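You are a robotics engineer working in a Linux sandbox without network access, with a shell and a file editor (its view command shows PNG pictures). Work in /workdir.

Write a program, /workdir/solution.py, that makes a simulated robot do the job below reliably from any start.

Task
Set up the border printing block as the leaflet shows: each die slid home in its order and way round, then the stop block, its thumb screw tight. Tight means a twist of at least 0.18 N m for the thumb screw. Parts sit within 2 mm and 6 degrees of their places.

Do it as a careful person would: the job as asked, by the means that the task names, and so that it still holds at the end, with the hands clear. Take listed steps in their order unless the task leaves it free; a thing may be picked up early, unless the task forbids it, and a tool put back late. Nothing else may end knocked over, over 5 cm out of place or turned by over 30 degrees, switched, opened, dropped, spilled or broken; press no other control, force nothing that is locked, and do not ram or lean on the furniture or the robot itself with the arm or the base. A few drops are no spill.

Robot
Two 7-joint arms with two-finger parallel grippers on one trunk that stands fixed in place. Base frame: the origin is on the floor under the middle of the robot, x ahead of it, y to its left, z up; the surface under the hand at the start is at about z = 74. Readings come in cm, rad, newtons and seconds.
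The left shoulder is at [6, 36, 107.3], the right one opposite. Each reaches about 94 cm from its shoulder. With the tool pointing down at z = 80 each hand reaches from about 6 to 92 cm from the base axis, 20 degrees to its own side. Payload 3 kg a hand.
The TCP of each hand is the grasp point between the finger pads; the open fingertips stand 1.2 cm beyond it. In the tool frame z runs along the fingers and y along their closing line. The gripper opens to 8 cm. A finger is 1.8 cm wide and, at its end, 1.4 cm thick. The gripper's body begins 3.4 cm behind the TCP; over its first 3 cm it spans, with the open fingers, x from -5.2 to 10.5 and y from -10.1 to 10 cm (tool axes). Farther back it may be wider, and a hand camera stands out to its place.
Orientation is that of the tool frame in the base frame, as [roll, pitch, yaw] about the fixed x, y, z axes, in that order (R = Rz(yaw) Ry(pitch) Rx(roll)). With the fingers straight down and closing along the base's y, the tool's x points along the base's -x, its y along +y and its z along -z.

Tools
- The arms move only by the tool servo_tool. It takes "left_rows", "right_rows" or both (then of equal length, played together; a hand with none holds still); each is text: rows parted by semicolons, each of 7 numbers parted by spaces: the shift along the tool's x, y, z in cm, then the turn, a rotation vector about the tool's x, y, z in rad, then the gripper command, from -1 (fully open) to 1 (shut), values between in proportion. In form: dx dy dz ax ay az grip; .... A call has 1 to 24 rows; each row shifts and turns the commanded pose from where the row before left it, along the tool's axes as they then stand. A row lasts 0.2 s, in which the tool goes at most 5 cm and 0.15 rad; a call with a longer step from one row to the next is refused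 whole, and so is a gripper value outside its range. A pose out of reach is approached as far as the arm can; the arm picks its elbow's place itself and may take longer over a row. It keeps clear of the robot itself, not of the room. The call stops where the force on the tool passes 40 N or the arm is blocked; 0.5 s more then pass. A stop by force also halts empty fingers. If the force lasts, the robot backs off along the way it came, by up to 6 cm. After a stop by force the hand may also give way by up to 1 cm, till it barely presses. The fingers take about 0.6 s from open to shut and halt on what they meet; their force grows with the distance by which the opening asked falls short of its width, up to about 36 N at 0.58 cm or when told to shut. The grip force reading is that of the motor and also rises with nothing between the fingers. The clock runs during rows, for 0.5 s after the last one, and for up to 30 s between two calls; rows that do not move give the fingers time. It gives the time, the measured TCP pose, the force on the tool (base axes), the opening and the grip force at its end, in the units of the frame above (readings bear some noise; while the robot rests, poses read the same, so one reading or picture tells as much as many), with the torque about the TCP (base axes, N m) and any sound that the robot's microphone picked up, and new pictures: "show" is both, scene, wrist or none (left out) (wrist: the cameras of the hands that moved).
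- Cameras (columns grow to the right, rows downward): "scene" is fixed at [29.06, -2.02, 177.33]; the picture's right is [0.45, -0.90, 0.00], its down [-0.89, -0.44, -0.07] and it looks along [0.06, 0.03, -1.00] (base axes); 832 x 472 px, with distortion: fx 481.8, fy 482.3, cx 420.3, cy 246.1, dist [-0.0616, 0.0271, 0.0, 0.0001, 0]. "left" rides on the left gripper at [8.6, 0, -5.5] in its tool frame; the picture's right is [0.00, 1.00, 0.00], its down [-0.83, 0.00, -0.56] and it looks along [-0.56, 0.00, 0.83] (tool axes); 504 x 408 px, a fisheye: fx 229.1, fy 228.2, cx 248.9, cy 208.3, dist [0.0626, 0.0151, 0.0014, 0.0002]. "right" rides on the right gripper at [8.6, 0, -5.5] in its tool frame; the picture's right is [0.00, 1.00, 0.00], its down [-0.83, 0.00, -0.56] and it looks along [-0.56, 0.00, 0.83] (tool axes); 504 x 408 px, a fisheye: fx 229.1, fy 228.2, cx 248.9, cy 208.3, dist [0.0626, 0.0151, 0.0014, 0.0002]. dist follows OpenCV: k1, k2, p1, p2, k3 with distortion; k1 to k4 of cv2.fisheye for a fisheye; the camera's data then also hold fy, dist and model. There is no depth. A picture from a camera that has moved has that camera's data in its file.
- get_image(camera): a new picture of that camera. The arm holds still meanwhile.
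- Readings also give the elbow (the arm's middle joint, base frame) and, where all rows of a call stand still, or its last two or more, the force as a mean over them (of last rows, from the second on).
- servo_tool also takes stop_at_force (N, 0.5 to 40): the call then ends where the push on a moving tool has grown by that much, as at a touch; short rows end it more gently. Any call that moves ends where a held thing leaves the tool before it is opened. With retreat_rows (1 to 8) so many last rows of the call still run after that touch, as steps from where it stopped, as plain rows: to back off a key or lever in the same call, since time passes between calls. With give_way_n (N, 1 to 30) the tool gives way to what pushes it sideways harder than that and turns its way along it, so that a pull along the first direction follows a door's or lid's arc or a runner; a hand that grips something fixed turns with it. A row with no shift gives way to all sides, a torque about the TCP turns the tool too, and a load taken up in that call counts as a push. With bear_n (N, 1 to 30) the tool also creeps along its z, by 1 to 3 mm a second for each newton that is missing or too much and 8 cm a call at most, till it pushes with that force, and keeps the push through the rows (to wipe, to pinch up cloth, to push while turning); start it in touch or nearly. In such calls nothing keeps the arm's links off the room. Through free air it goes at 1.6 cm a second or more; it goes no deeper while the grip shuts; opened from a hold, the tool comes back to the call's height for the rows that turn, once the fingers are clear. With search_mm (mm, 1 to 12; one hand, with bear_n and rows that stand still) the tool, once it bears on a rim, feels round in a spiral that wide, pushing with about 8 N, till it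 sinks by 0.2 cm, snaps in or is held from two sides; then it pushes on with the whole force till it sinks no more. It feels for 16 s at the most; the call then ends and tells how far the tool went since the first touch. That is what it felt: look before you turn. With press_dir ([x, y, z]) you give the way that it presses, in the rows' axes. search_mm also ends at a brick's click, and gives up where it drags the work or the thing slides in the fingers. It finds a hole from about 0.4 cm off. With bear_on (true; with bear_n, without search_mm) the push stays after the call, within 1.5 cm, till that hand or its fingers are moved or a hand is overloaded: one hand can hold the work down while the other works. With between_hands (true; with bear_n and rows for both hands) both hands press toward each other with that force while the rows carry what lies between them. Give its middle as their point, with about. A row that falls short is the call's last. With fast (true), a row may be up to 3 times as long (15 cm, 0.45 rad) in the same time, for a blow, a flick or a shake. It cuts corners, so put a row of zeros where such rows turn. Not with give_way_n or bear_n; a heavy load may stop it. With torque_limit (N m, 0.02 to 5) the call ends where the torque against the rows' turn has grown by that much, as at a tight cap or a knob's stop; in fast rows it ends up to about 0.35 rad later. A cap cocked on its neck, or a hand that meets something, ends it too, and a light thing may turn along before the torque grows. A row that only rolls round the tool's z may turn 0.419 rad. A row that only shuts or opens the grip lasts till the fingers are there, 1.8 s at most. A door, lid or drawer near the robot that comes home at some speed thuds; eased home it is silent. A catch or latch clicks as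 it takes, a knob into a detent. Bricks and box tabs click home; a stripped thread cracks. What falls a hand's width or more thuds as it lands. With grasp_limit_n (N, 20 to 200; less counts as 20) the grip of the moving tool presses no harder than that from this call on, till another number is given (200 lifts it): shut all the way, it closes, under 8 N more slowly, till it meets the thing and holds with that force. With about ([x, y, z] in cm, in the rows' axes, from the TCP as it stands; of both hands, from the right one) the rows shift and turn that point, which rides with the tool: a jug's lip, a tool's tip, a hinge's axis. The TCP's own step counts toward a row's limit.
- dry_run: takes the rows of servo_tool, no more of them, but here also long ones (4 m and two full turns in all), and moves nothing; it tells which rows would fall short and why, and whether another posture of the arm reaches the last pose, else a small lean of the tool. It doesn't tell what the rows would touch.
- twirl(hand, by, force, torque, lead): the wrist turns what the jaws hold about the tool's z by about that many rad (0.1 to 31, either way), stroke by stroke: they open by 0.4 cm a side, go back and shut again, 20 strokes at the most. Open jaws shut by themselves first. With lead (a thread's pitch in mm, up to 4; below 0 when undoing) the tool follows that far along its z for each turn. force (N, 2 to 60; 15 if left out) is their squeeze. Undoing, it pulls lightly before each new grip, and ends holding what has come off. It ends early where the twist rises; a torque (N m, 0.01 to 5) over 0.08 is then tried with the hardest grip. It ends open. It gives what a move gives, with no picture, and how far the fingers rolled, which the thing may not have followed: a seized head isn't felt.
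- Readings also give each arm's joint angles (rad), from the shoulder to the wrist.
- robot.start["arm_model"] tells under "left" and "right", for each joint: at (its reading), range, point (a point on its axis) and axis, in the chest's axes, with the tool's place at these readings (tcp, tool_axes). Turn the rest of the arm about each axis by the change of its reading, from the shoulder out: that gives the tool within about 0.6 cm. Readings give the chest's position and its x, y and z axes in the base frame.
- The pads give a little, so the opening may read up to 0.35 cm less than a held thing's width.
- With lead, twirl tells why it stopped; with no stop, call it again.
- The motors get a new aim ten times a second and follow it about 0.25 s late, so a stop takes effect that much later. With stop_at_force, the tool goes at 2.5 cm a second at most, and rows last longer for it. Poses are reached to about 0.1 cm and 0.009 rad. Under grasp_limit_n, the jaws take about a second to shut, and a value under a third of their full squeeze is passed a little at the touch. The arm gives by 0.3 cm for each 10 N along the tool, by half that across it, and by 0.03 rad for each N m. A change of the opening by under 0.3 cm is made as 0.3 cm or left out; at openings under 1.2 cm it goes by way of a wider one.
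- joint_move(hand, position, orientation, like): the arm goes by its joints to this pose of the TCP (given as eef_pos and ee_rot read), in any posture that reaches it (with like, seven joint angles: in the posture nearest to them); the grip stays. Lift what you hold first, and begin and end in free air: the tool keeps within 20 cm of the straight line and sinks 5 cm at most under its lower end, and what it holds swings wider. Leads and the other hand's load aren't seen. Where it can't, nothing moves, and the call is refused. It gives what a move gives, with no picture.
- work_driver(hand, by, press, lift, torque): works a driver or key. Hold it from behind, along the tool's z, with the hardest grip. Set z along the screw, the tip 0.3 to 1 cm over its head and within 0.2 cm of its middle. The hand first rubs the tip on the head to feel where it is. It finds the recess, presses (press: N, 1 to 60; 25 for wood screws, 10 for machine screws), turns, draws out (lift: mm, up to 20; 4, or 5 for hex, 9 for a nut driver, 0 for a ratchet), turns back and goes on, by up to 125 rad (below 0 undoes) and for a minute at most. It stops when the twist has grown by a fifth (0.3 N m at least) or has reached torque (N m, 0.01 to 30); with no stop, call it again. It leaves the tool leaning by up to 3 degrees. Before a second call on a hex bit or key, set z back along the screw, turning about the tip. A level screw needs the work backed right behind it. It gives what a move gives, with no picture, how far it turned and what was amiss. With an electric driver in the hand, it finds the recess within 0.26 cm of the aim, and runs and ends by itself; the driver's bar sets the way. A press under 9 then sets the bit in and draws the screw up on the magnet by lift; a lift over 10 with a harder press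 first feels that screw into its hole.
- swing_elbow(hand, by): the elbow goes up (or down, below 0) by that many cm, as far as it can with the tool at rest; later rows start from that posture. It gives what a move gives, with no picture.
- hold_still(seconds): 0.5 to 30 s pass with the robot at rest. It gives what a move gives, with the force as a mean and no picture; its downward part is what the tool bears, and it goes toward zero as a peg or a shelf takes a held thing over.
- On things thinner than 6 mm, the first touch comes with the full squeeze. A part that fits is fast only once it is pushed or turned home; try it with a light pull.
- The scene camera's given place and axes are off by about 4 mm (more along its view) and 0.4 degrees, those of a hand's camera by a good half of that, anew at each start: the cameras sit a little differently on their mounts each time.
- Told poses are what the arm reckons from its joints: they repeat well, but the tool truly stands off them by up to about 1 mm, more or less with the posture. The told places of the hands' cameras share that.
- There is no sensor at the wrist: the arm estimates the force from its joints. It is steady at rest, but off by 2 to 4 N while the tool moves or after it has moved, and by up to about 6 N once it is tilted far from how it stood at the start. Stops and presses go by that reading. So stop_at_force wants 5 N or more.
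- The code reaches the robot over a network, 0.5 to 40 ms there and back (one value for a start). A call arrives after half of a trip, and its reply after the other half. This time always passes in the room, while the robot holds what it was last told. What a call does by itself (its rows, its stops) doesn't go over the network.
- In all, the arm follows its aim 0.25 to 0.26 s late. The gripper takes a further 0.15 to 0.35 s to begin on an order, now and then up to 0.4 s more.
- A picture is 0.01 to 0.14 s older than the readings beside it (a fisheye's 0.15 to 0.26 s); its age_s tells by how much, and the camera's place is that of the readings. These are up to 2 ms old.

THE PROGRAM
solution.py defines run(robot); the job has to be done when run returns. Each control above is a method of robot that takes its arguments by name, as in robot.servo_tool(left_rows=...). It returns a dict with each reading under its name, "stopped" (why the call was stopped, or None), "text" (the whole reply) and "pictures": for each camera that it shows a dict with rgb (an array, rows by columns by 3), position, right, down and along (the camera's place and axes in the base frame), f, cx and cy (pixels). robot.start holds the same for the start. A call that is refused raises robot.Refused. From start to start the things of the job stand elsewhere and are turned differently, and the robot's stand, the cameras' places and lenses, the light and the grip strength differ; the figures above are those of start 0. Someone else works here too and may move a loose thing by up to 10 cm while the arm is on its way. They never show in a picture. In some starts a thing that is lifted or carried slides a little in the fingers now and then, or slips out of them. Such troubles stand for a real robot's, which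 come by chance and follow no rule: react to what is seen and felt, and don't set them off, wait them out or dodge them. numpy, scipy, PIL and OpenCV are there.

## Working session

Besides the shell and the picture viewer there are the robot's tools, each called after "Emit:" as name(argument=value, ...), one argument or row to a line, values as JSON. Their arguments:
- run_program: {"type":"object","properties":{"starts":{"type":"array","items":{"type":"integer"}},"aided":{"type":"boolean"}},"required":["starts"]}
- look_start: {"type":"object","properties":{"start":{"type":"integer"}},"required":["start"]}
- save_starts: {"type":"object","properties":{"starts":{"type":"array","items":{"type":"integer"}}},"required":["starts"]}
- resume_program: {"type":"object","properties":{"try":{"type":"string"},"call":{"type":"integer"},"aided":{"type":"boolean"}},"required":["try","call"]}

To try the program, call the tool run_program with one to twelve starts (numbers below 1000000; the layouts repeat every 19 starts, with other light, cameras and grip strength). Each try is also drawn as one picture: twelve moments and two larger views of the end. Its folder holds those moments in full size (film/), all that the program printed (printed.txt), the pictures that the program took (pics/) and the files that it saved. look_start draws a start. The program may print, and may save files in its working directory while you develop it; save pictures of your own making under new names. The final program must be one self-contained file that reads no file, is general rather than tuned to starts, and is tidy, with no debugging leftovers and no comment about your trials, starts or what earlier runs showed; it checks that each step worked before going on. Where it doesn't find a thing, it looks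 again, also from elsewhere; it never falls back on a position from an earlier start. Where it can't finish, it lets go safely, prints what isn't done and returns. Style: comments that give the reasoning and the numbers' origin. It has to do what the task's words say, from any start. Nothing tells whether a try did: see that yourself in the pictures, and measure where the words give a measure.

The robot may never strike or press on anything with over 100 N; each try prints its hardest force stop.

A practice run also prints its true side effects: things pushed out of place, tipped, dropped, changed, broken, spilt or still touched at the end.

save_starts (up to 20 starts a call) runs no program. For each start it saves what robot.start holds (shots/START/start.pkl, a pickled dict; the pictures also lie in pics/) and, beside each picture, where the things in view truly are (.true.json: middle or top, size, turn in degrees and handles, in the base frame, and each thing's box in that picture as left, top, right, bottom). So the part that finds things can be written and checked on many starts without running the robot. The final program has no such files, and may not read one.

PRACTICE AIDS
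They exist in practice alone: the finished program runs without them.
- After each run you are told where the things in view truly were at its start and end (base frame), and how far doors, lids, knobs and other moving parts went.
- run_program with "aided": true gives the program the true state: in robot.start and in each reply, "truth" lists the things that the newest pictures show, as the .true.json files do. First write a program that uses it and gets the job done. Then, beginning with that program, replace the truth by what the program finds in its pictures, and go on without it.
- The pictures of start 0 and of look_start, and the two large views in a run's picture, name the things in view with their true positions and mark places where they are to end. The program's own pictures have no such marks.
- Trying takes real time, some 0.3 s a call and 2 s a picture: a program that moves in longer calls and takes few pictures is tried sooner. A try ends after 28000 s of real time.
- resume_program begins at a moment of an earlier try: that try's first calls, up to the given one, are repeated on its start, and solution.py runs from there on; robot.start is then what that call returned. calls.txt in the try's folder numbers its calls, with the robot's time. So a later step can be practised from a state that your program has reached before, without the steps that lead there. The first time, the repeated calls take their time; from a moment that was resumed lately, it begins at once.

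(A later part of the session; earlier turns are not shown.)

```bash
cd /workdir; cat dev/p3_motion.py; cat dev/tail.py; cat dev/lab.py; cat dev/ed.py
```

```text
# --------------------------------------------------------------------------------------------------
# Moving
# --------------------------------------------------------------------------------------------------

CARRY_Z = MAT_Z + 8.7       # a part hangs up to 3.5 cm under the TCP, and the filled holder is 4.3 high
HIGH_Z = 104.5              # the fingertips pass over the leaflet, which is 26.5 cm high


class Mishap(Exception):
    """A step did not work out; the job goes on from a fresh look."""


def facing(yaw):
    """The tool pointing down, its camera looking toward this heading."""
    return turn(EZ, yaw) @ DOWN


class Arm:
    def __init__(self, name, start):
        self.name, self.side = name, 1 if name == "left" else -1
        self.shoulder = np.array([6, 36 * self.side, 107.3])
        self.park = Pose((34, 50 * self.side, HIGH_Z), facing(-55 * self.side))     # watching the work
        self.opening = 8.0          # as asked; 0 is a full squeeze
        self.holds = None           # name of the part between the fingers ...
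        self.grasp = None           # ... its pose in the tool frame ...
        self.grip_width = None      # ... and the opening that it gave
        self.read(start)
        self.aim = self.tool        # the commanded pose, which rows count from

    def read(self, reply):
        if reply.get(self.name + "_eef_pos") is not None:
            R = Rotation.from_euler("xyz", reply[self.name + "_ee_rot"]).as_matrix()
            self.tool, self.width = Pose(reply[self.name + "_eef_pos"], R), reply[self.name + "_width"]

    def parked(self):
        return np.linalg.norm(self.aim.p - self.park.p) < 1

    def shape(self):
        return hand_shape(round(float(self.width), 1))

    def easy_yaw(self, point):
        """The tool's yaw with the last joint in the middle of its range (from the arm's model)."""
        return heading(point - self.shoulder) - 45 * self.side

    def split(self, pose):
        """An orientation as a lean from straight down and a yaw, the yaw counted as the wrist turns."""
        z = pose.R[:, 2]
        lean = unit(np.cross(-EZ, z)) * angle(-EZ, z)
        easy = self.easy_yaw(pose.p)
        return lean, easy + (heading(-(turn(-lean, 1) @ pose.R)[:, 0]) - easy + 180) % 360 - 180

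    def strain(self, pose):
        """0 for an easy pose, more toward the arm's limits, infinite beyond them.

        The last joint turns 164 degrees each way, and the elbow can add a few. The wrist lies 20.7 cm
        behind the TCP and gets 80.6 cm from the shoulder.
        """
        twist = abs(self.split(pose)[1] - self.easy_yaw(pose.p))
        stretch = np.linalg.norm(pose((0, 0, -20.7)) - self.shoulder)
        across = -pose.p[1] * self.side
        if twist > 170 or stretch > 79.5 or across > 27:
            return np.inf
        return (max(twist - 110, 0) / 30 + max(stretch - 70, 0) / 6 + max(36 - stretch, 0) / 8
                + max(across - 10, 0) / 15)

    def line(self, a, b, step, turn_step=7.8, ease=False):
        """Poses from a to b, at most step cm and turn_step degrees apart (a row takes 5 and 8.6)."""
        (lean_a, yaw_a), (lean_b, yaw_b) = self.split(a), self.split(b)
        rows = max(np.linalg.norm(b.p - a.p) / step, (abs(yaw_b - yaw_a) + np.linalg.norm(lean_b - lean_a)) / turn_step)
        speeds = np.ones(max(int(np.ceil(rows)), 1))
        if ease:
            speeds = np.r_[0.3, 0.65, speeds, 0.65, 0.3]
        return [Pose(a.p + (b.p - a.p) * t, turn(lean_a + (lean_b - lean_a) * t, 1) @ facing(yaw_a + (yaw_b - yaw_a) * t))
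                for t in np.cumsum(speeds) / speeds.sum()]

    def through(self, goals, *args, **kwargs):
        return [pose for a, b in zip([self.aim] + goals, goals) for pose in self.line(a, b, *args, **kwargs)]

    def rows(self, poses):
        steps = [a.inv() @ b for a, b in zip([self.aim] + poses, poses)]
        return "; ".join(" ".join("%.5f" % v for v in (*s.p, *rotvec(s.R), 1 - self.opening / 4)) for s in steps)


class Workplace:
    """The robot, and what it knows of the things before it."""

    def __init__(self, robot):
        self.robot = robot
        self.arms = [Arm(name, robot.start) for name in ("left", "right")]
        self.things = {}
        self.mounts = {arm.name: np.zeros(6) for arm in self.arms}

    def other(self, arm):
        return self.arms[arm is self.arms[0]]

    def note(self, reply):
        """Takes in the readings of a call, and raises a Mishap if a part has left the fingers."""
        for arm in self.arms:
            arm.read(reply)
            drift = arm.aim.inv() @ arm.tool
            if reply.get("stopped") or np.linalg.norm(drift.p) > 0.6 or np.linalg.norm(rotvec(drift.R)) > 0.04:
                arm.aim = arm.tool
            if arm.holds:
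                self.things[arm.holds] = arm.tool @ arm.grasp
        stopped = reply.get("stopped") or ""
        for arm in self.arms:
            said = "left the tool" in stopped and f"{self.other(arm).name} hand" not in stopped
            if arm.holds and (said or arm.width < 0.5 * arm.grip_width):
                name, arm.holds = arm.holds, None
                pose = self.things[name]        # it is looked for right under where it was
                self.things[name] = standing(SHAPES[name], np.r_[pose.p[:2], MAT_Z], pose.R)
                raise Mishap(f"the {name} slipped out")
        return stopped

    def play(self, paths, **options):
        """Runs {arm: poses}, and two still rows so that a picture after it is sharp. Gives why it stopped."""
        count = max(len(poses) for poses in paths.values()) + 2
        for first in range(0, count, 24):
            rows = {}
            for arm, poses in paths.items():
                part = (poses + poses[-1:] * count)[first:min(first + 24, count)]
                rows[arm.name + "_rows"], arm.aim = arm.rows(part), part[-1]
            stopped = self.note(self.robot.servo_tool(**rows, **options))
            if stopped:
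                return stopped
        return None

    def move(self, arm, *goals, step=3.5):
        """Straight lines through free air."""
        stopped = self.play({arm: arm.through(list(goals), step, ease=True)})
        if stopped:
            raise Mishap(f"the {arm.name} arm was stopped: {stopped}")

    def creep(self, arm, goal, step=0.45, force=8):
        """A straight line that ends at a touch; the force reading is off by up to 4 N. True if it touched."""
        return bool(self.play({arm: arm.through([goal], step, 2, ease=True)}, stop_at_force=force))

    def settle(self, arm, goal):
        """Goes to a pose nearby and takes out what the joints' friction leaves of the way."""
        touched = self.creep(arm, goal, 0.3)
        miss = goal.p - arm.tool.p
        if not touched and np.linalg.norm(miss) > 0.04:
            self.creep(arm, arm.aim.moved(miss), 0.3)

    def fingers(self, arm, opening):
        arm.opening = float(np.clip(opening, 0, 8))
        self.note(self.robot.servo_tool(**{arm.name + "_rows": arm.rows([arm.aim])}))

    def look(self, arm):
        picture = self.robot.get_image(camera=arm.name)["pictures"][arm.name]
        return View(picture, arm.name, [(a.shape(), a.tool) for a in self.arms], self.mounts, self.things)

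    def clearance(self, arm, tool, opening, skip=()):
        """The room (cm) that the hand has in this pose, beyond a margin for what is not known exactly."""
        hand, other = hand_shape(round(opening, 1)), self.other(arm)
        local = np.vstack([hand.edge, hand.face])
        if arm.holds and arm.holds not in skip:
            local = np.vstack([local, arm.grasp(SHAPES[arm.holds].edge)])
        points, margin = tool(local), np.where(local[:, 2] > -1.6, 0.1, 0.4)
        room = (points[:, 2] - ground_height(self.things["mat"], points) - margin).min()
        obstacles = [(SHAPES[n], pose, 0.4 if n == "leaflet" else 0) for n, pose in self.things.items()
                     if n not in ("mat", arm.holds, *skip)]
        if "hand" not in skip:
            obstacles.append((other.shape(), other.tool, 1))
        for shape, pose, extra in obstacles:
            q = pose.inv()(points)
            near = ((q > shape.low - 3) & (q < shape.high + 3)).all(1)
            if near.any():
                room = min(room, (shape.distance(q[near]) - margin[near] - extra).min())
        return room

    def reaches(self, arm, *goals):
        """Whether the arm itself says that it gets through these poses."""
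        poses = arm.through(list(goals), 100, 80)
        try:
            reply = self.robot.dry_run(**{arm.name + "_rows": arm.rows(poses)})
        except self.robot.Refused:
            return False
        return not reply.get(arm.name + " hand would fall short")

    def travel(self, arm, goal, skip=()):
        """Goes to a pose in free air, round the leaflet and the other hand where they are in the way."""
        start, opening = arm.aim, max(arm.opening, arm.width)
        inward = unit((self.things["mat"].p - EX * 8 - goal.p) * (1, 1, 0))
        away = -self.things["leaflet"].R[:, 1]
        routes = [[goal]]
        for shift in (4 * EZ, 6 * away, 6 * away + 5 * EZ, 12 * away + 8 * EZ, 12 * inward + 8 * EZ):
            routes += [[goal.moved(shift), goal], [start.moved(shift), goal],
                       [start.moved(shift), goal.moved(shift), goal]]
        routes.append([Pose((*p.p[:2], HIGH_Z + 4), p.R) for p in (start, goal)] + [goal])
        least = min(0.3, *(self.clearance(arm, pose, opening, skip) - 0.1 for pose in (start, goal)))
        for route in routes:
            if (all(self.clearance(arm, pose, opening, skip) > least for pose in arm.through(route, 2.5))
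                    and self.reaches(arm, *route)):
                return self.move(arm, *route)
        raise Mishap(f"the {arm.name} hand has no free way")

    def rise(self, arm, height=CARRY_Z):
        """Draws the tool back along the fingers, clear of what is between them, and then up."""
        back = arm.aim @ Pose(-2.5 * EZ)
        if arm.aim.p[2] < height - 0.3:
            self.move(arm, back, back.moved(EZ * max(height - back.p[2], 0)), step=2)

    def park(self, arm):
        if not arm.parked():
            self.rise(arm)
            self.travel(arm, arm.park)

    def visit(self, arm, goal):
        """Travels to a pose with the other arm out of the way."""
        self.park(self.other(arm))
        self.travel(arm, goal)

    def look_at(self, point, height, yaws=None, arms=None):
        """Takes a picture of a point from about this height above it, with the first of the yaws that suits."""
        found = []
        for arm in arms or self.arms:
            choice = yaws or arm.easy_yaw(point) + np.array([0, 45, -45, 90, -90])
            for (rank, yaw), back in itertools.product(enumerate(choice), (0, 4, 8)):
                R = facing(yaw)
                pose = Pose(point + EZ * height + (R[:, 0] + unit((arm.shoulder - point) * (1, 1, 0)) / 2) * back, R)
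                cost = arm.strain(pose) + 0.5 * rank + back / 5 + 0.4 * arm.parked()
                found.append((cost, arm, pose))
        for cost, arm, pose in sorted(found, key=lambda f: f[0]):
            if cost < np.inf and self.clearance(arm, pose, 8, ["hand"]) > 0.5:
                self.park(self.other(arm))
                if self.reaches(arm, pose):
                    self.travel(arm, pose)
                    return self.look(arm)
        raise Mishap("there is no place to look from")


# ---- development hooks ----
import pickle, sys, traceback, time
_LOG = []; _T = {}; _clock = [0]; _out = open('dev.txt', 'w'); _ncall = [0]
_NM = {'stop block':'stop','thumb screw':'screw','die holder':'holder','screw rest':'rest','grey project board':'mat','printing block leaflet':'leaflet'}
def dbg(*a):
    print('[%d %.0f]' % (_ncall[0], _clock[0]), *a, file=_out, flush=True)
def _f(v, n=2): return np.round(v, n).tolist()
def _ps(p): return '%s %s' % (_f(p.p), _f(Rotation.from_matrix(p.R).as_euler('ZYX', degrees=True), 1))
class _R:
    def __init__(s, r): s.r = r; s.start = r.start; s.Refused = r.Refused
    def __getattr__(s, n):
        f = getattr(s.r, n)
        def g(**k):
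            o = f(**k); _ncall[0] += 1
            if o.get('clock') is not None: _clock[0] = o['clock']
            for t in o.get('truth', []) or []: _T[_NM.get(t['name'], t['name'].split()[0])] = t
            if o.get('stopped'): dbg('STOPPED', n, o['stopped'][:90], [v for k, v in o.items() if 'ft_force' in k or 'width' in k])
            if 'sound' in o.get('text', '') or 'heard' in o.get('text', ''): dbg('SOUND', [l for l in o['text'].split('\n') if 'sound' in l or 'heard' in l])
            if n == 'dry_run' and 'fall short' in str([k for k, v in o.items() if v]): dbg('dry', o['text'][:160])
            if n == 'twirl' or 'search_mm' in k: dbg(n, ' | '.join(l for l in o['text'].split('\n') if not any(w in l for w in ('left_', 'chest', 'joint', 'elbow', 'clock', 'pictures')))[:600])
            return o
        return g
def _wrap(cls, name, after=None):
    f = getattr(cls, name)
    def g(self, *a, **k):
        t = time.process_time(); r = f(self, *a, **k)
        dbg(name, after(self, r, *a, **k) if after else '', '(%.1fs)' % (time.process_time() - t))
        return r
    setattr(cls, name, g)
def _err(s, n):
    if n not in s.things: return n + ' unknown'
    p = s.things[n]; o = '%s %s' % (n, _ps(p))
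    if n in _T:
        c = p(SHAPES[n].middle * (n != 'screw')); o += ' ERR %s yaw %s tilt %s' % (_f(c - _T[n]['centre']), _T[n]['yaw'], _T[n]['tilt'])
    return o
_look = Workplace.look
def look(self, arm):
    v = _look(self, arm)
    _LOG.append(dict(call=_ncall[0], hand=arm.name, rgb=cv2.imencode('.png', np.uint8(v.rgb), [16, 1])[1], told=(v.told.p, v.told.R), focal=v.focal, centre=v.centre, lens=v.lens,
                     tools=[(a.tool.p, a.tool.R, a.width) for a in self.arms], mounts={k: m.copy() for k, m in self.mounts.items()},
                     things={n: (p.p, p.R) for n, p in self.things.items()}, truth=dict(_T), holds=arm.holds, by=sys._getframe(1).f_code.co_name + '<' + sys._getframe(2).f_code.co_name))
    v.index = len(_LOG) - 1
    return v
Workplace.look = look
_wrap(Bench, 'calibrate', lambda s, r, arm: _f(s.mounts[arm.name], 3))
_wrap(Bench, 'track_holder', lambda s, r, views, *a, **k: 'v%d ' % views[0].index + _err(s, 'holder') + ' c %.2f e %.2f' % (colour_share(views, SHAPES['holder'], r), edge_match(views, SHAPES['holder'], r)))
_wrap(Bench, 'spot', lambda s, r, n, views, area: 'v%d ' % views[0].index + _err(s, n) + (' %.2f' % merit(views, n, s.things[n]) if r else ''))
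_wrap(Bench, 'track', lambda s, r, n, views: 'v%d %s ' % (views[-1].index, r) + _err(s, n) + (' %.2f' % merit(views[-1:], n, s.things[n]) if n in s.things else ''))
_wrap(Handler, 'plan', lambda s, r, n: r and '%s %s direct %s cost %.1f open %.1f tool %s' % (n, r.arm.name, r.later is not None, r.cost, r.opening, _ps(r.part @ r.grasp.tool)))
_wrap(Handler, 'grip', lambda s, r, arm, n, g: '%s %.2f' % (n, arm.width))
_wrap(Handler, 'check_grasp', lambda s, r, arm, *a: 'v%d %s m %.2f e %.2f ' % (r[-1].index, _ps(arm.grasp), merit(r, arm.holds, s.things[arm.holds]), edge_match(r, SHAPES[arm.holds], s.things[arm.holds])) + arm.holds + ' ERR' + _err(s, arm.holds).partition('ERR')[2])
_wrap(Handler, 'put_down'); _wrap(Bench, 'search'); _wrap(Job, 'recover'); _wrap(Job, 'hand_over'); _wrap(Job, 'hold_holder'); _wrap(Job, 'insert_screw', lambda s, r, a: _err(s, 'screw'))
_wrap(Job, 'inspect', lambda s, r, n: n in s.things and '%s %s %.1f' % (n, _f(s.misfit(n)[0]), s.misfit(n)[1]))
_print = print
def print(*a, **k):
    if 'file' not in k: dbg('PRINT', *a)
    _print(*a, **k)
_run = run
def run(robot):
    try:
        _run(_R(robot))
    except Exception:
        print(traceback.format_exc()[-900:])
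    finally:
        pickle.dump(_LOG, open('views.pkl', 'wb')); print('clock', _clock[0], 'calls', _ncall[0], 'views', len(_LOG))
"""Offline helpers: rebuild logged views, draw overlays."""
import os; os.environ['OMP_NUM_THREADS']='1'
import pickle, glob
exec(''.join(open('/workdir/dev/%s.py' % n).read() for n in ('p0_head','p1_shapes','p2_vision','p3_motion','p4_job')))
_C={}
def log(run):
    if run not in _C:
        d=run if os.path.isdir(run) else '/workdir/runs/'+run
        _C[run]=pickle.load(open(d+'/views.pkl','rb'))
    return _C[run]
def V(run,i,things=None,mounts=None):
    e=log(run)[i]
    rgb=cv2.imdecode(e['rgb'],1)
    p,R=e['told']
    pic=dict(rgb=rgb,position=p,right=R[:,0],down=R[:,1],along=R[:,2],f=e['focal'][0],fy=e['focal'][1],cx=e['centre'][0],cy=e['centre'][1],dist=e['lens'][:-1][::-1])
    th=things if things is not None else {n:Pose(*a) for n,a in e['things'].items()}
    v=View(pic,e['hand'],[(hand_shape(round(float(w),1)),Pose(p,R)) for p,R,w in e['tools']],mounts if mounts is not None else dict(log(run)[-1]['mounts']),th)
    v.e=e
    return v
NM={'stop block':'stop','thumb screw':'screw','die holder':'holder','screw rest':'rest','grey project board':'mat','printing block leaflet':'leaflet'}
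def ps(p): return '%s %s' % (np.round(p.p,2).tolist(), np.round(Rotation.from_matrix(p.R).as_euler('ZYX', degrees=True), 1).tolist())
def draw(v,items=(),at=None,r=70,k=3,label=''):
    im=cv2.resize(np.uint8(v.rgb),None,fx=k,fy=k,interpolation=cv2.INTER_CUBIC)
    cols=[(0,255,0),(255,0,255),(0,255,255),(255,255,0),(255,0,0)]
    for j,(n,pose) in enumerate(items):
        pts,_=v.edges(SHAPES[n],pose)
        for u in (v.pixels(v.camera.inv()(pts))+0.5)*k-0.5:
            cv2.circle(im,tuple(int(round(c)) for c in u),1,cols[j%5],-1)
    if at is not None:
        u=v.pixels(v.camera.inv()(np.array([at],float)))[0]
        im=cv2.getRectSubPix(im,(2*r*k,2*r*k),(float(u[0]*k),float(u[1]*k)))
    cv2.putText(im,label,(4,16),0,0.5,(255,255,255),1)
    return im
def sheet(ims,path='/tmp/o.png',cols=3):
    h=max(i.shape[0] for i in ims); w=max(i.shape[1] for i in ims)
    ims=[cv2.copyMakeBorder(i,0,h-i.shape[0],0,w-i.shape[1],0) for i in ims]
    while len(ims)%cols: ims.append(np.zeros_like(ims[0]))
    cv2.imwrite(path,np.vstack([np.hstack(ims[i:i+cols]) for i in range(0,len(ims),cols)])[...,::-1])
class F:
    def __init__(s,p): s.p='/workdir/dev/'+p; s.s=open(s.p).read()
    def rep(s,a,b,n=1):
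        assert s.s.count(a)==n,(a,s.s.count(a))
        s.s=s.s.replace(a,b); s.save()
    def between(s,a,b,new):
        """replace from the start of a up to (not including) b"""
        assert s.s.count(a)==1,(a,s.s.count(a))
        i=s.s.index(a); j=s.s.index(b,i+1) if b else len(s.s)
        s.s=s.s[:i]+new+s.s[j:]; s.save()
    def save(s): open(s.p,'w').write(s.s)
```

```bash
cd /workdir; sed -n 1,400p dev/p4_job.py
```

```text
# --------------------------------------------------------------------------------------------------
# Keeping track of the things on the table
# --------------------------------------------------------------------------------------------------

PARTS = DIES + ["stop", "screw"]
BAY = 8.2                           # where a die is set into the bay, 1.2 cm short of the lips
STOP_PLACE = HOLE - STOP_HOLE       # its hole over the thread; it then just touches the lips
STOP_TOP = FLOOR + STOP_HEIGHT
SCREW_SEAT = STOP_TOP - NECK        # the screw's middle with its head on the stop block


class Bench(Workplace):
    """Finds the things on the table, and finds them again when they have moved."""

    def __init__(self, robot):
        super().__init__(robot)
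        self.places = {}        # each part's place in the holder's frame, in the order of fitting

    def overview(self, nearer=0):
        """Both hands pass over the table side by side, above everything, and take eight pictures."""
        views = []
        for x, y in ((58, 10), (58, -10), (38, -10), (38, 10)):
            goals = {arm: Pose((x - nearer, y + 20 * arm.side, HIGH_Z), DOWN) for arm in self.arms}
            self.play({arm: arm.through([goal], 4, ease=True) for arm, goal in goals.items()})
            views += [self.look(arm) for arm in self.arms]
        self.play({arm: arm.through([arm.park], 4, ease=True) for arm in self.arms})
        return views

    def surroundings(self, point=None, reach=14):
        """The area (x0, x1, y0, y1) around a point, or the whole mat. The table ends 5 cm before the mat."""
        rim = self.things["mat"](SHAPES["mat"].edge)
        corners = rim if point is None else np.array([point])
        (x0, y0, _), (x1, y1, _) = corners.min(0) - reach, corners.max(0) + reach
        x0 = max(x0, rim[:, 0].min() - 5)
        return x0, max(x1, x0 + reach), y0, y1

    def find_fixtures(self):
        """Finds the mat, the leaflet, the holder and the screw rest. Gives the pictures."""
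        for nearer in (0, 6, -6):
            views = self.overview(nearer)
            self.things.clear()
            for name, z, yaws, step in (("mat", MAT_Z, range(0, 180, 10), 3),
                                        ("leaflet", TABLE_Z, range(-140, -35, 10), 2.5),
                                        ("holder", MAT_Z, range(0, 360, 15), 2),
                                        ("rest", MAT_Z, [0], 1.5)):
                area = (30, 80, -30, 30) if name == "mat" else self.surroundings(reach=24 * (name == "leaflet"))
                pose = find_upright(views, name, area, z, yaws, step)
                if pose is not None and colour_share(views, SHAPES[name], pose) > 0.15:
                    self.things[name] = pose
                if "mat" not in self.things:
                    break
                if name == "mat":
                    for view in views:
                        view.forget()
            if {"leaflet", "holder"} <= set(self.things):
                return views
        raise Mishap("the mat, the leaflet or the holder is not to be seen")

    def calibrate(self, arm):
        """Finds how the camera sits on the hand, from how the holder seems to shift as the hand turns."""
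        for _ in range(3):
            self.mounts[arm.name] = np.zeros(6)
            views, seen = [], []
            for yaw in (-80, 0, 80):
                point = self.things["holder"].p
                yaws = list(arm.easy_yaw(point) + yaw + np.array([0, 20, -20]))
                views.append(self.look_at(point + EZ * FLOOR, 10, yaws, [arm]))
                seen.append(self.track_holder(views[-1:], (1, 1, 0.5, 0.002, 0.002, 0.3)).p - EZ * MAT_Z)
            A = np.vstack([np.hstack([np.eye(3)[:, :2], -view.told.R]) for view in views])
            x = np.linalg.lstsq(A, np.concatenate(seen), rcond=0.05)[0]
            holder = Pose((*x[:2], MAT_Z), turn(EZ, heading(self.things["holder"].R[:, 0])))
            if np.abs(A @ x - np.concatenate(seen)).max() < 0.3:        # else it was moved meanwhile
                self.mounts[arm.name][:3] = x[2:]
                self.things["holder"] = fit_edges(views, [(SHAPES["holder"], holder, FLAT)], calibrate=True)[0]
                return
        raise Mishap(f"the {arm.name} camera's pictures do not agree")

    def read_order(self):
        """Gives the dies from the closed end on, each with whether the leaflet has it upside down."""
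        for height, yaw in ((13, 0), (17, 20), (11, -20), (20, 0)):
            leaflet = self.things["leaflet"]
            view = self.look_at(leaflet(SHEET @ (9, 4.85, 0)), height, [heading(leaflet.R[:, 1]) + yaw])
            order = read_leaflet(view, leaflet)
            if order:
                print("The leaflet shows:", ", ".join(n + " (upside down)" * flipped for n, flipped in order))
                return order
        raise Mishap("the leaflet cannot be read")

    def prepare(self):
        views = self.find_fixtures()
        for arm in self.arms:
            self.calibrate(arm)
        for slot, (name, flipped) in enumerate(self.read_order()):
            self.places[name] = Pose((END_WALL + (slot + 0.5) * DIE_LENGTH, 0, FLOOR), turn(EZ, 180 * flipped))
        self.places["stop"] = Pose((STOP_PLACE, 0, FLOOR + STOP_HEIGHT / 2))
        self.places["screw"] = Pose((HOLE, 0, SCREW_SEAT))
        for view in views:
            view.forget()
        self.survey(views)

    def in_holder(self, name):
        return self.things["holder"].inv() @ self.things[name]

    def held(self, name):
        return name in [arm.holds for arm in self.arms]

    def seated(self, name):
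        """Whether a part stands on the holder's floor in line with the channel; the screw: in its hole."""
        if name not in self.things or self.held(name):
            return False
        pose = self.in_holder(name)
        x, y, z = pose(SHAPES[name].low * EZ)
        if name == "screw":
            return np.hypot(x - HOLE, y) < 0.6 and z < STOP_TOP - 0.5 and pose.R[2, 2] > 0.95
        return abs(x) < 11 and abs(y) < 0.3 and abs(z - FLOOR) < 0.3 and min(abs(pose.R[0, 0]), pose.R[2, 2]) > 0.99

    def misfit(self, name):
        """How far a part is from its place: the shift in the holder's axes (cm) and the turn (degrees)."""
        pose, place = self.in_holder(name), self.places[name]
        turned = angle(pose.R[:, 2], EZ)
        if name != "screw":
            along = angle(pose.R[:, 0], place.R[:, 0])
            turned = max(turned, min(along, 180 - along) if name == "sun" else along)
        return pose.p - place.p, turned

    def track_holder(self, views, sigmas=FLAT, pushed=0):
        """Updates the holder's pose. pushed: how far it may have been shoved toward its closed end."""
        shape, old = SHAPES["holder"], self.things["holder"]
        last = Pose((*old.p[:2], MAT_Z), turn(EZ, heading(old.R[:, 0])))
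        riders = {name: self.in_holder(name) for name in PARTS if self.seated(name)}

        def carry(holder):      # what is in it goes along
            self.things.update({name: holder @ pose for name, pose in riders.items()}, holder=holder)

        def rated(start, bonus=0):
            carry(start)
            fit = fit_edges(views, [(shape, start, sigmas)])[0]
            carry(fit)
            return merit(views, "holder", fit) + bonus, fit

        starts = [last @ Pose(-x * EX) for x in np.arange(0.4, pushed + 0.5, 0.4)]
        starts.append(align(views, shape, last, (0.5, 0.5, 0, 0, 0, 0.03)))
        score, pose = best_of([rated(last, 0.02)] + [rated(start) for start in starts])
        if score < 0.5:
            for name in riders:
                del self.things[name]
            yaws = heading(last.R[:, 0]) + np.arange(-45, 50, 10)
            moved = find_upright(views, "holder", self.surroundings(last.p), MAT_Z, yaws, 1.5)
            if moved is not None:
                score, pose = best_of([(score, pose), rated(moved, -0.05)])
        carry(pose if score > 0.35 else old)
        if score <= 0.35:
            raise Mishap("the holder is not where it was")
        return pose

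    def with_seated(self, name, views, fits):
        """Picks the best of a part's fits. Where it could be seated in the holder, it most likely is."""
        score, pose = best_of(fits)
        x, y, _ = self.things["holder"].inv()(pose(SHAPES[name].middle))
        if name == "screw":
            likely = np.hypot(x - HOLE, y) < 1.5
            starts = [Pose((HOLE, 0, SCREW_SEAT + z)) for z in np.arange(0, 1.3, 0.2)]
        else:
            likely = abs(x) < 12 and abs(y) < 2
            starts = [standing(SHAPES[name], np.array([x + dx, 0, FLOOR]), turn(EZ, yaw))
                      for dx in (0, 0.3, -0.3, 0.6, -0.6, 1, -1, 1.5, -1.5) for yaw in (0, 180)]
        if likely:
            seated_score, seated = fit_seated(views, name, [self.things["holder"] @ start for start in starts])
            if seated_score + 0.12 > score:
                return seated
        return pose

    def spot(self, name, views, area):
        """Searches pictures for a part, first as it usually lies, and notes it if it is there."""
        self.things.pop(name, None)
        for any_posture in (False, True):
            fits = find_part(views, name, area, self.things, any_posture)
            pose = self.with_seated(name, views, fits) if fits else None
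            if fits and believable(views, name, pose):
                self.things[name] = pose
                return True
        return False

    def survey(self, views=None):
        """Finds all the loose parts anew, over the whole table."""
        if views is None:
            for arm in self.arms:
                self.park(arm)
            views = self.overview()
            self.track_holder(views)
        loose = [name for name in PARTS if not self.seated(name) and not self.held(name)]
        for name in loose:
            self.things.pop(name, None)
        for name in loose:
            self.spot(name, views, self.surroundings(reach=10))

    def search(self, name):
        """Looks for a lost part: over the whole table from above, then patch by patch from close by."""
        self.survey()
        for y, x in itertools.product((-10, 10), (-28, -9, 9, 28)):
            if name in self.things:
                return
            point = self.things["mat"]((x * np.sign(y), y, 0))
            views = [self.look_at(point, height, yaws) for height, yaws in ((14, None), (12, [90, -90, 0]))]
            self.spot(name, views, self.surroundings(point, 20))
        if name not in self.things:
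            raise Mishap(f"the {name} is not to be found")

    def track(self, name, views):
        """Updates a part's pose. False if it is no longer about where it was."""
        if np.linalg.norm(self.in_holder(name).p[1:]) < 6:
            self.track_holder(views[-1:])
        last = self.things[name]
        fits = [(-1, last)] if self.seated(name) else [refine(views, name, last, self.things["mat"])]
        pose = self.with_seated(name, views, fits)
        if believable(views[-1:], name, pose):
            self.things[name] = pose
            return True
        self.spot(name, views[-1:], self.surroundings(last.p))
        return False


# --------------------------------------------------------------------------------------------------
# Taking and putting down loose parts
# --------------------------------------------------------------------------------------------------

HOVER = 4.5     # cm behind a grasp: the fingertips clear the part, and the camera has it close

# tool: the tool's pose in the part's frame. direct: the part can go on into the holder in this grasp.
Grasp = collections.namedtuple("Grasp", "tool width cost direct")
# part: the part's pose. later: the tool's poses after the grasp, or None if the part is to be put down.
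Plan = collections.namedtuple("Plan", "cost arm part grasp later opening", defaults=[None])


def tool_axes(closing, approach):
    return np.column_stack([np.cross(closing, approach), closing, approach])


def grasps(name, pose):
    """The ways to take a part that lies in this pose, upright or leaning about the closing line."""
    down = -pose.R[2]
    rolling = name == "screw" and abs(down[2]) < 0.7
    if rolling:     # across the shank, 0.6 cm clear of the head, or else from end to end
        across = unit(np.cross(down, EZ))
        seats = [(turn(EZ, roll) @ across, -0.9 * EZ, 0.25 + abs(roll) / 30, SHANK, abs(roll) / 15)
                 for roll in (0, 10, -10)] + [(EZ, 0 * EZ, 0.45, HEAD_TOP - TIP, 1)]
    elif name == "screw":       # standing on its head: by the shank; on its tip: by the head's rim
        seat = (-1.2 * EZ, 0, SHANK) if down[2] > 0 else (NECK * EZ, 1.35, 2 * HEAD_RADIUS)
        seats = [(turn(EZ, yaw) @ EY, *seat, 0) for yaw in range(0, 180, 45)]
    elif name == "stop":        # the fingertips end 0.55 cm over its underside, and so over the bay's walls
        seats = [(EY, 0 * EZ, 1.0, STOP_WIDTH, 0), (EX, 0 * EZ, 1.0, STOP_LENGTH, 0.5)]
    else:                       # the fingertips end 1.35 cm over its foot, and so 0.45 cm over the lips
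        seats = [(EY, 1.85 * EZ, 0.7, DIE_WIDTH, 0), (EX, 1.6 * EZ, 0.7, DIE_LENGTH, 0.2)]
    for (axis, point, back, width, cost), sign in itertools.product(seats, (1, -1)):
        if abs(axis @ down) > 0.7:
            continue
        faces = [a for a in (*np.eye(3), *-np.eye(3)) if abs(a @ axis) < 0.1]
        if rolling:
            faces = [unit(down * (1, 1, 0))] if axis is EZ else [np.cross(EZ, axis), np.cross(axis, EZ)]
        square = max(faces, key=lambda a: a @ down)
        for lean in (0, 15, -15, 30, -30, 45, -45):
            R = tool_axes(sign * axis, turn(axis, lean) @ square)
            if name == "screw":     # the other hand needs the head free, and no camera beside it
                direct = lean == 0 and width == SHANK and R[2, 0] < 0.5
            else:
                direct = abs(lean) <= 15 and axis is EY and (square[2] < -0.5 or name == "stop" and square[2] > 0.5)
            yield Grasp(Pose(point - R[:, 2] * (back + abs(lean) / 150), R), width, cost + abs(lean) / 12, direct)


def ways_down(name, grasp, tumbled):
    """Directions in a held part that may point up when it is put down, the best first.

    A die goes down upright, or leaning so little that it falls upright (it tips at 50 degrees). One
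    that has tumbled and cannot be righted in one go is laid on its side.
    """
    back, closing = -grasp.R[2], grasp.R[1]
    if name == "screw":
        return [unit(back * (1, 1, 0)) if abs(back[2]) < 0.8 else EZ * np.sign(back[2])]
    top = EZ * np.sign(back[2]) if name == "stop" else EZ
    return [turn(closing, lean) @ top for lean in [0, 15, -15, 30, -30] + [90, -90, 110, -110] * tumbled]


class Handler(Bench):
    """Takes loose parts in a grasp that suits the next step, and moves them where none does."""

    def helper(self):
        """The arm on the side of the holder's closed end. It fetches the screw and then holds the holder."""
        return max(self.arms, key=lambda arm: -arm.side * self.things["holder"].R[1, 0])

    def ready(self, name):
        """Whether a die stands in the holder the right way round, so that it only has to be slid."""
        return name in DIES and self.seated(name) and self.misfit(name)[1] < 10

    def onward(self, name, arm, tool):
        """The poses that the tool has to reach at the holder in a direct grasp; None if not this arm."""
        if name == "screw":
            return [] if arm is self.helper() else None
        stops = [self.places[name]]
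        if name in DIES and not self.ready(name):
            stops.insert(0, Pose((BAY, 0, FLOOR), stops[0].R))
        return [self.things["holder"] @ stop @ tool for stop in stops]

    def options(self, name, lying):
        """Plans for a part that lies so, the easiest for the arms first."""
        plans = []
        for pose in [lying] + [lying @ Pose(R=turn(EZ, 180))] * (name == "sun"):
            for arm, grasp in itertools.product(self.arms, grasps(name, pose)):
                cost = arm.strain(pose @ grasp.tool) + grasp.cost + 0.4 * arm.parked()
                later = self.onward(name, arm, grasp.tool) if grasp.direct else None
                if later is not None:
                    plans.append(Plan(cost + max(map(arm.strain, later), default=0), arm, pose, grasp, later))
                plans.append(Plan(cost + 6, arm, pose, grasp, None))
        return sorted((plan for plan in plans if plan.cost < np.inf), key=lambda plan: plan.cost)

    def free_place(self, arm, name, grasp, tumbled):
        """Where the tool can put a part down on the mat: in the clear, and easy to take again."""
        others = [(SHAPES[n], pose.inv()) for n, pose in self.things.items() if n not in (name, "mat")]
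        places = self.things["mat"](grid(-26, 27, -11.5, 12, 2.3, 0).reshape(-1, 3))
        room = np.min([shape.distance(back(places + EZ)) for shape, back in others], 0).clip(None, 8)
        away = np.linalg.norm(places[:, :2] - (46, 0), axis=1)
        places = places[np.argsort(away - 4 * room)][:12]
        for up, place in itertools.product(ways_down(name, grasp, tumbled), places):
            up, found = grasp.R @ up, []
            for yaw in range(-135, 136, 45) if angle(up, -EZ) < 62 else ():
                R = facing(arm.easy_yaw(place) + yaw) @ turn(unit(np.cross(up, -EZ)), angle(up, -EZ))
                lying = standing(SHAPES[name], place + 0.05 * EZ, R @ grasp.R)
                tool = lying @ grasp.inv()
                if arm.strain(tool) < 1.5 and self.clearance(arm, tool, 7, [name, "hand"]) > -0.05:
                    then = self.options(name, levelled(name, lying, self.things["mat"])[0])
                    found += [(-arm.strain(tool) - plan.cost - abs(yaw) / 900, tool) for plan in then[:1]]
            if found:
                return best_of(found)[1]
        return None

    def plan(self, name):
        """The first of the options for which there is room and which the arm says it reaches, or None."""
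        for plan in self.options(name, self.things[name]):
            arm, tool = plan.arm, plan.part @ plan.grasp.tool
            hover = tool @ Pose(-HOVER * EZ)
            if angle(tool.R[:, 2], -EZ) > 58:
                continue
            opening = next((w for w in (min(plan.grasp.width + 2.4, 8), plan.grasp.width + 1.2)
                            if min(self.clearance(arm, p, w, [name, "hand"]) for p in (tool, hover)) > 0), None)
            if opening is None:
                continue
            later = plan.later
            if later is None:
                later = [self.free_place(arm, name, plan.grasp.tool.inv(), bool(plan.part.R[2, 2] < -0.5))]
                if later[0] is None:
                    continue
            self.park(self.other(arm))
            if self.reaches(arm, hover, tool, hover, *later):
                return plan._replace(opening=opening)
        return None

    def approach(self, name):
        """Measures a part from two sides and ends with a hand right over it. Gives the plan."""
        for _ in range(6):
            if name not in self.things:
                self.search(name)
            plan, yaws = self.plan(name), None
            if plan:
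                tool = plan.part @ plan.grasp.tool
                yaw = plan.arm.split(tool)[1]
                yaws = list(yaw + np.sign(plan.arm.easy_yaw(tool.p) - yaw + 1e-6) * np.array([50, 90, 20, -50, 140]))
            views = [self.look_at(self.things[name](SHAPES[name].middle), 11, yaws, plan and [plan.arm])]
            if not self.track(name, views):
                continue
            for _ in range(3):
                if name == "screw" and self.seated(name):       # it may have taken the thread: it stays
                    return None
                plan = self.plan(name)
                if plan is None:
                    raise Mishap(f"no hand gets at the {name}")
                hover = plan.part @ plan.grasp.tool @ Pose(-HOVER * EZ)
                off = plan.arm.aim.inv() @ hover
                plan.arm.opening = plan.opening
                if len(views) > 1 and np.linalg.norm(off.p) < 1.5 and np.linalg.norm(rotvec(off.R)) < 0.3:
                    self.move(plan.arm, hover, step=1)
                    return plan
                self.visit(plan.arm, hover)
                views.append(self.look(plan.arm))
                if not self.track(name, views):
                    break
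        raise Mishap(f"the {name} does not stay where it is seen")

    def grip(self, arm, name, grasp):
        """Shuts the fingers. The pads give, so the opening reads up to 0.35 cm under the part's width."""
        self.fingers(arm, 0)
        if not -0.4 < arm.width - grasp.width < 0.2:
            self.fingers(arm, max(arm.width, grasp.width) + 1.2)
            raise Mishap(f"the fingers did not close on the {name}")
        arm.holds, arm.grasp, arm.grip_width = name, grasp.tool.inv(), arm.width
        self.things[name] = arm.tool @ arm.grasp

    def take(self, name, plan):
        tool = plan.part @ plan.grasp.tool
        if self.creep(plan.arm, tool) and np.linalg.norm(plan.arm.tool.p - tool.p) > 0.25:
```

```bash
cd /workdir; sed -n 400,700p dev/p4_job.py
```

```text
        if self.creep(plan.arm, tool) and np.linalg.norm(plan.arm.tool.p - tool.p) > 0.25:
            raise Mishap(f"the hand met something on its way down to the {name}")
        self.grip(plan.arm, name, plan.grasp)

    def lift(self, name, plan):
        """Lifts the gripped part. True if it can go on; if not, it is put down for a better grasp."""
        self.rise(plan.arm)
        if plan.grasp.width != SHANK:       # a screw held by its shank is hidden behind the fingers
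            self.check_grasp(plan.arm)
        if plan.later is None:
            self.put_down(plan.arm)
        return plan.later is not None

    def check_grasp(self, arm, views=None):
        """Measures how the part sits in the fingers, as it may have slid. Gives the pictures."""
        views = views or [self.look(arm)]
        score, pose = fit_held(views, arm.holds, self.things[arm.holds], arm.tool)
        if score < 0.35:
            raise Mishap(f"the {arm.holds} sits badly in the fingers")
        self.things[arm.holds], arm.grasp = pose, arm.tool.inv() @ pose
        return views

    def let_go(self, arm):
        arm.holds = None
        self.fingers(arm, arm.width + 1.4)
        self.rise(arm)

    def put_down(self, arm):
        """Sets what the hand holds on a free part of the mat."""
        name = arm.holds
        tool = self.free_place(arm, name, arm.grasp, True)
        if tool is None:
            raise Mishap(f"there is no place to put the {name} down")
        self.visit(arm, tool.moved(EZ * 6))
        self.move(arm, tool.moved(EZ * 1.5), step=1.5)
        self.creep(arm, tool, 0.2, 7)
        self.let_go(arm)


# --------------------------------------------------------------------------------------------------
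# The job
# --------------------------------------------------------------------------------------------------

# The fingertips end 0.2 cm short of the head's underside, so that they never meet the stop block.
BY_HEAD = Grasp(Pose((NECK + 1.4) * EZ, DOWN), 2 * HEAD_RADIUS, 0, True)


class Job(Handler):
    def __init__(self, robot):
        super().__init__(robot)
        self.tight = False

    def is_home(self, name):
        """The task allows 2 mm and 6 degrees."""
        if not self.seated(name):
            return False
        shift, turned = self.misfit(name)
        return np.abs(shift).max() < 0.2 and turned < 6 and (self.tight or name != "screw")

    def sight(self, arm, pushed=0):
        """Measures the held part and the holder in one picture, so that the camera's errors cancel."""
        views = self.check_grasp(arm)
        self.track_holder(views, pushed=pushed)
        return views

    def inspect(self, name):
        """Looks at the holder from above and measures a part in it."""
        point = (self.things[name].p + self.things["holder"].p) / 2
        arm = min(self.arms, key=Arm.parked)
        self.track(name, [self.look_at(point, 10, [arm.split(arm.aim)[1], arm.easy_yaw(point)], [arm])])

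    def lower(self, arm, place):
        """Brings the held part over a place in the bay and sets it down there."""
        def aligned(height):
            return (self.things["holder"] @ place @ arm.grasp.inv()).moved(EZ * height)

        for height, go in ((4.3, self.visit), (1.5, self.move)):        # over the dies; then over the lips
            for _ in range(3):
                go(arm, aligned(height))
                self.sight(arm)
                if np.linalg.norm(aligned(height).p - arm.tool.p) < 0.6:
                    break
        if self.clearance(arm, aligned(0), arm.width + 0.8, [arm.holds]) < -0.1:
            raise Mishap(f"the {arm.holds} has slid too far in the fingers")
        self.settle(arm, aligned(0.7))
        self.creep(arm, arm.aim.moved(EZ * -0.67), 0.15, 7)
        if arm.tool.p[2] - aligned(0).p[2] > 0.25:
            raise Mishap(f"the {arm.holds} does not go down into the bay")

    def slide(self, arm, place):
        """Slides the held die along the channel and 2 mm beyond its place.

        The holder is loose and gives way to 1 N, so neither the end nor a jam can be felt. The 2 mm
        shove it along, which makes sure of the end, and pictures on the way show a jam.
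        """
        self.sight(arm)
        for _ in range(8):
            holder, die = self.things["holder"], self.in_holder(arm.holds)
            now = holder.inv() @ arm.tool
            askew = (heading(die.R[:, 0]) + 90) % 180 - 90
            self.settle(arm, holder @ Pose(now.p - die.p * EY, turn(EZ, -askew) @ now.R))
            left = die.p[0] - place.p[0] + 0.2
            stretch = min(left, 3.4 if die.p[0] > LIP_END else 7.5)
            if self.creep(arm, arm.aim.moved(-holder.R[:, 0] * stretch), 0.45, 16):
                raise Mishap(f"the {arm.holds} sticks in the channel")
            if stretch == left:
                return
            self.sight(arm, pushed=stretch)
            if (holder.inv() @ self.things["holder"]).p[0] < -0.8:
                raise Mishap(f"the {arm.holds} drags the holder along")

    def fit_die(self, name):
        plan = self.approach(name)
        arm, place, ready = plan.arm, self.places[name], self.ready(name) and plan.later is not None
        if self.seated(name) and not ready and self.in_holder(name).p[0] < LIP_END + DIE_LENGTH / 2:
            raise Mishap(f"no hand can slide the {name} on")
        self.take(name, plan)
        if not ready:
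            if not self.lift(name, plan):
                return
            bay = Pose((BAY, 0, FLOOR), place.R)
            self.lower(arm, bay)
            # Let go and gripped anew, the die stands flat on the floor however it hung in the fingers.
            arm.holds = None
            self.fingers(arm, DIE_WIDTH + 0.7)
            self.creep(arm, self.things["holder"] @ bay @ plan.grasp.tool, 0.3)
            self.grip(arm, name, plan.grasp)
        self.slide(arm, place)
        self.let_go(arm)
        self.inspect(name)

    def fit_stop(self, name):
        plan = self.approach(name)
        self.take(name, plan)
        if self.lift(name, plan):
            # It goes down 3.5 mm clear of the last die and is then pushed up to it.
            self.lower(plan.arm, self.places[name].moved(0.35 * EX))
            self.creep(plan.arm, plan.arm.aim.moved(self.things["holder"].R[:, 0] * -0.48), 0.15, 12)
            self.let_go(plan.arm)
            self.inspect(name)

    def hand_over(self, giver, taker):
        """The giver, holding the shank, offers the head; the taker grips it along its fingers."""
        lean = 90 - angle(giver.grasp.R[:, 2], EZ) / 2      # both lean alike, cameras down and outward

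        def offering(height):
            x, y, _ = self.things["holder"].p
            R = turn(EX, -giver.side * lean) @ facing(-90 * giver.side)
            return Pose((x - 10, np.clip(y, -4, 4), height) - R @ giver.grasp.p, R)

        def meeting(screw, back=0):
            axis, level = screw.R[:, 2], facing(-90 * taker.side)[:, 1]
            return Pose(screw(BY_HEAD.tool.p + back * EZ), tool_axes(unit(level - axis * (level @ axis)), -axis))

        offers = [offering(z) for z in np.arange(MAT_Z + 7, MAT_Z + 22, 1.5)]
        offer = next((o for o in offers if self.clearance(giver, o, 1) > 0.8
                      and self.clearance(taker, meeting(o @ giver.grasp), 5, ["hand", "screw"]) > 0.8), offers[-1])
        self.visit(giver, offer)
        # The giver's camera sees the screw from behind and in shade; the taker's has the head full face.
        taker.opening, views = 5, []
        for back, go in ((9, self.travel), (2.5, self.move)):
            go(taker, meeting(self.things["screw"], back))
            views.append(self.look(taker))
            self.check_grasp(giver, views)
        self.move(taker, meeting(self.things["screw"], 2), step=1)
        self.creep(taker, meeting(self.things["screw"]), 0.3)
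        self.grip(taker, "screw", BY_HEAD)
        giver.holds = None
        self.fingers(giver, 2.5)
        self.move(giver, giver.aim @ Pose(-2.5 * EZ), (giver.aim @ Pose(-8 * EZ)).moved(EY * 4 * giver.side), step=2)
        self.park(giver)

    def over_thread(self):
        """The driving hand's orientation: upright, the camera outside the open end, clear of the helper."""
        return facing(heading(-self.things["holder"].R[:, 0]))

    def insert_screw(self, arm):
        """Lowers the screw through the stop block until its tip stands in the mouth of the thread."""
        def aligned(depth):
            """The tool's pose that has the screw upright, its tip this deep in the stop block's hole."""
            axis = self.over_thread() @ arm.grasp.R[:, 2]
            R = turn(unit(np.cross(axis, EZ)), angle(axis, EZ)) @ self.over_thread()
            return Pose(self.things["stop"]((STOP_HOLE, 0, STOP_HEIGHT / 2 - depth)) - R @ arm.grasp(TIP * EZ), R)

        def depth():
            return aligned(0).p[2] - arm.tool.p[2]

        self.check_grasp(arm)
        for height, go in ((3, self.visit), (0.8, self.move)):
            for _ in range(3):
                go(arm, aligned(-height))
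                self.things["stop"] = fit_seated(self.sight(arm), "stop", [self.things["stop"]])[1]
                if np.linalg.norm(aligned(-height).p - arm.tool.p) < 0.4:
                    break
        self.settle(arm, aligned(-0.35))
        self.creep(arm, arm.aim.moved(-1.2 * EZ), 0.15, 7)
        if depth() < 0.5:       # it stands beside the hole: feel for it
            self.note(self.robot.servo_tool(**{arm.name + "_rows": arm.rows([arm.aim] * 3)}, bear_n=8, search_mm=3))
            arm.aim = arm.tool
        # The stop block is loose, so the shank can draw its hole over the thread.
        offset = self.things["holder"](HOLE * EX) - self.things["stop"](STOP_HOLE * EX)
        if depth() > 0.5:
            self.creep(arm, arm.aim.moved(offset * (1, 1, 0) - EZ * (STOP_HEIGHT + 0.3 - depth())), 0.15, 7)
        if depth() < STOP_HEIGHT - 0.4:
            raise Mishap("the screw does not go through the stop block")
        arm.holds = None
        self.fingers(arm, 2 * HEAD_RADIUS + 1.4)
        self.move(arm, arm.aim.moved(2 * EZ), step=1)

    def hold_holder(self, arm):
        """Grips the holder at its closed end, the camera outward, so that it cannot turn with the screw."""
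        def seat(height):
            return (self.things["holder"] @ Pose((-10, 0, 1.75), DOWN)).moved(EZ * height)

        arm.opening = 8
        self.travel(arm, seat(6.5))
        self.track_holder([self.look(arm)])
        self.move(arm, seat(4), step=1.5)
        self.creep(arm, seat(0))
        self.fingers(arm, 0)
        if abs(arm.width - 5.6) > 0.4:
            raise Mishap("the fingers did not close on the holder")

    def tighten(self, driver, helper):
        """Turns the screw down with the tool's axis on the screw's, while the other hand holds the holder."""
        def on_head(height):
            x, y, _ = self.things["holder"](HOLE * EX)
            return Pose((x, y, self.things["screw"](BY_HEAD.tool.p)[2] + height), self.over_thread())

        driver.opening = 2 * HEAD_RADIUS + 1.4
        self.visit(driver, on_head(2.2))
        self.hold_holder(helper)
        self.move(driver, on_head(2.2), step=1)
        if not self.track("screw", [self.look(driver)]) or not self.seated("screw"):
            raise Mishap("the screw is not in its hole")
        self.move(driver, on_head(1.5), step=1)
        self.settle(driver, on_head(0))
        print("height", self.misfit("screw"))
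        for _ in range(5):
            stopped = self.note(self.robot.twirl(hand=driver.name, by=12.5, force=15, torque=0.3, lead=1.0))
            driver.aim, driver.opening = driver.tool, driver.width
            print(stopped, driver.tool.p.round(2))
            if stopped:
                self.tight = "torque" in stopped
                break
        self.let_go(driver)
        self.let_go(helper)
        self.park(helper)

    def fit_screw(self, name):
        helper = self.helper()
        driver = self.other(helper)
        plan = None if self.seated(name) else self.approach(name)
        if plan:
            self.take(name, plan)
            if not self.lift(name, plan):
                return
            self.hand_over(helper, driver)
            self.insert_screw(driver)
        self.tighten(driver, helper)
        self.inspect(name)

    def recover(self):
        """After a mishap: frees the hands and lifts them clear."""
        for arm in self.arms:
            if arm.holds and self.things[arm.holds].p[2] > MAT_Z + FLOOR + 1:
                self.rise(arm)
                self.put_down(arm)
            else:
                self.let_go(arm)

    def run(self):
        self.prepare()
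        for name in self.places:
            step = self.fit_die if name in DIES else self.fit_stop if name == "stop" else self.fit_screw
            for _ in range(4):
                try:
                    step(name)
                except Mishap as mishap:
                    print("Trying again:", mishap)
                    self.recover()
                if self.is_home(name):
                    break
            else:
                return
        for arm in self.arms:
            self.park(arm)


def run(robot):
    Job(robot).run()
```

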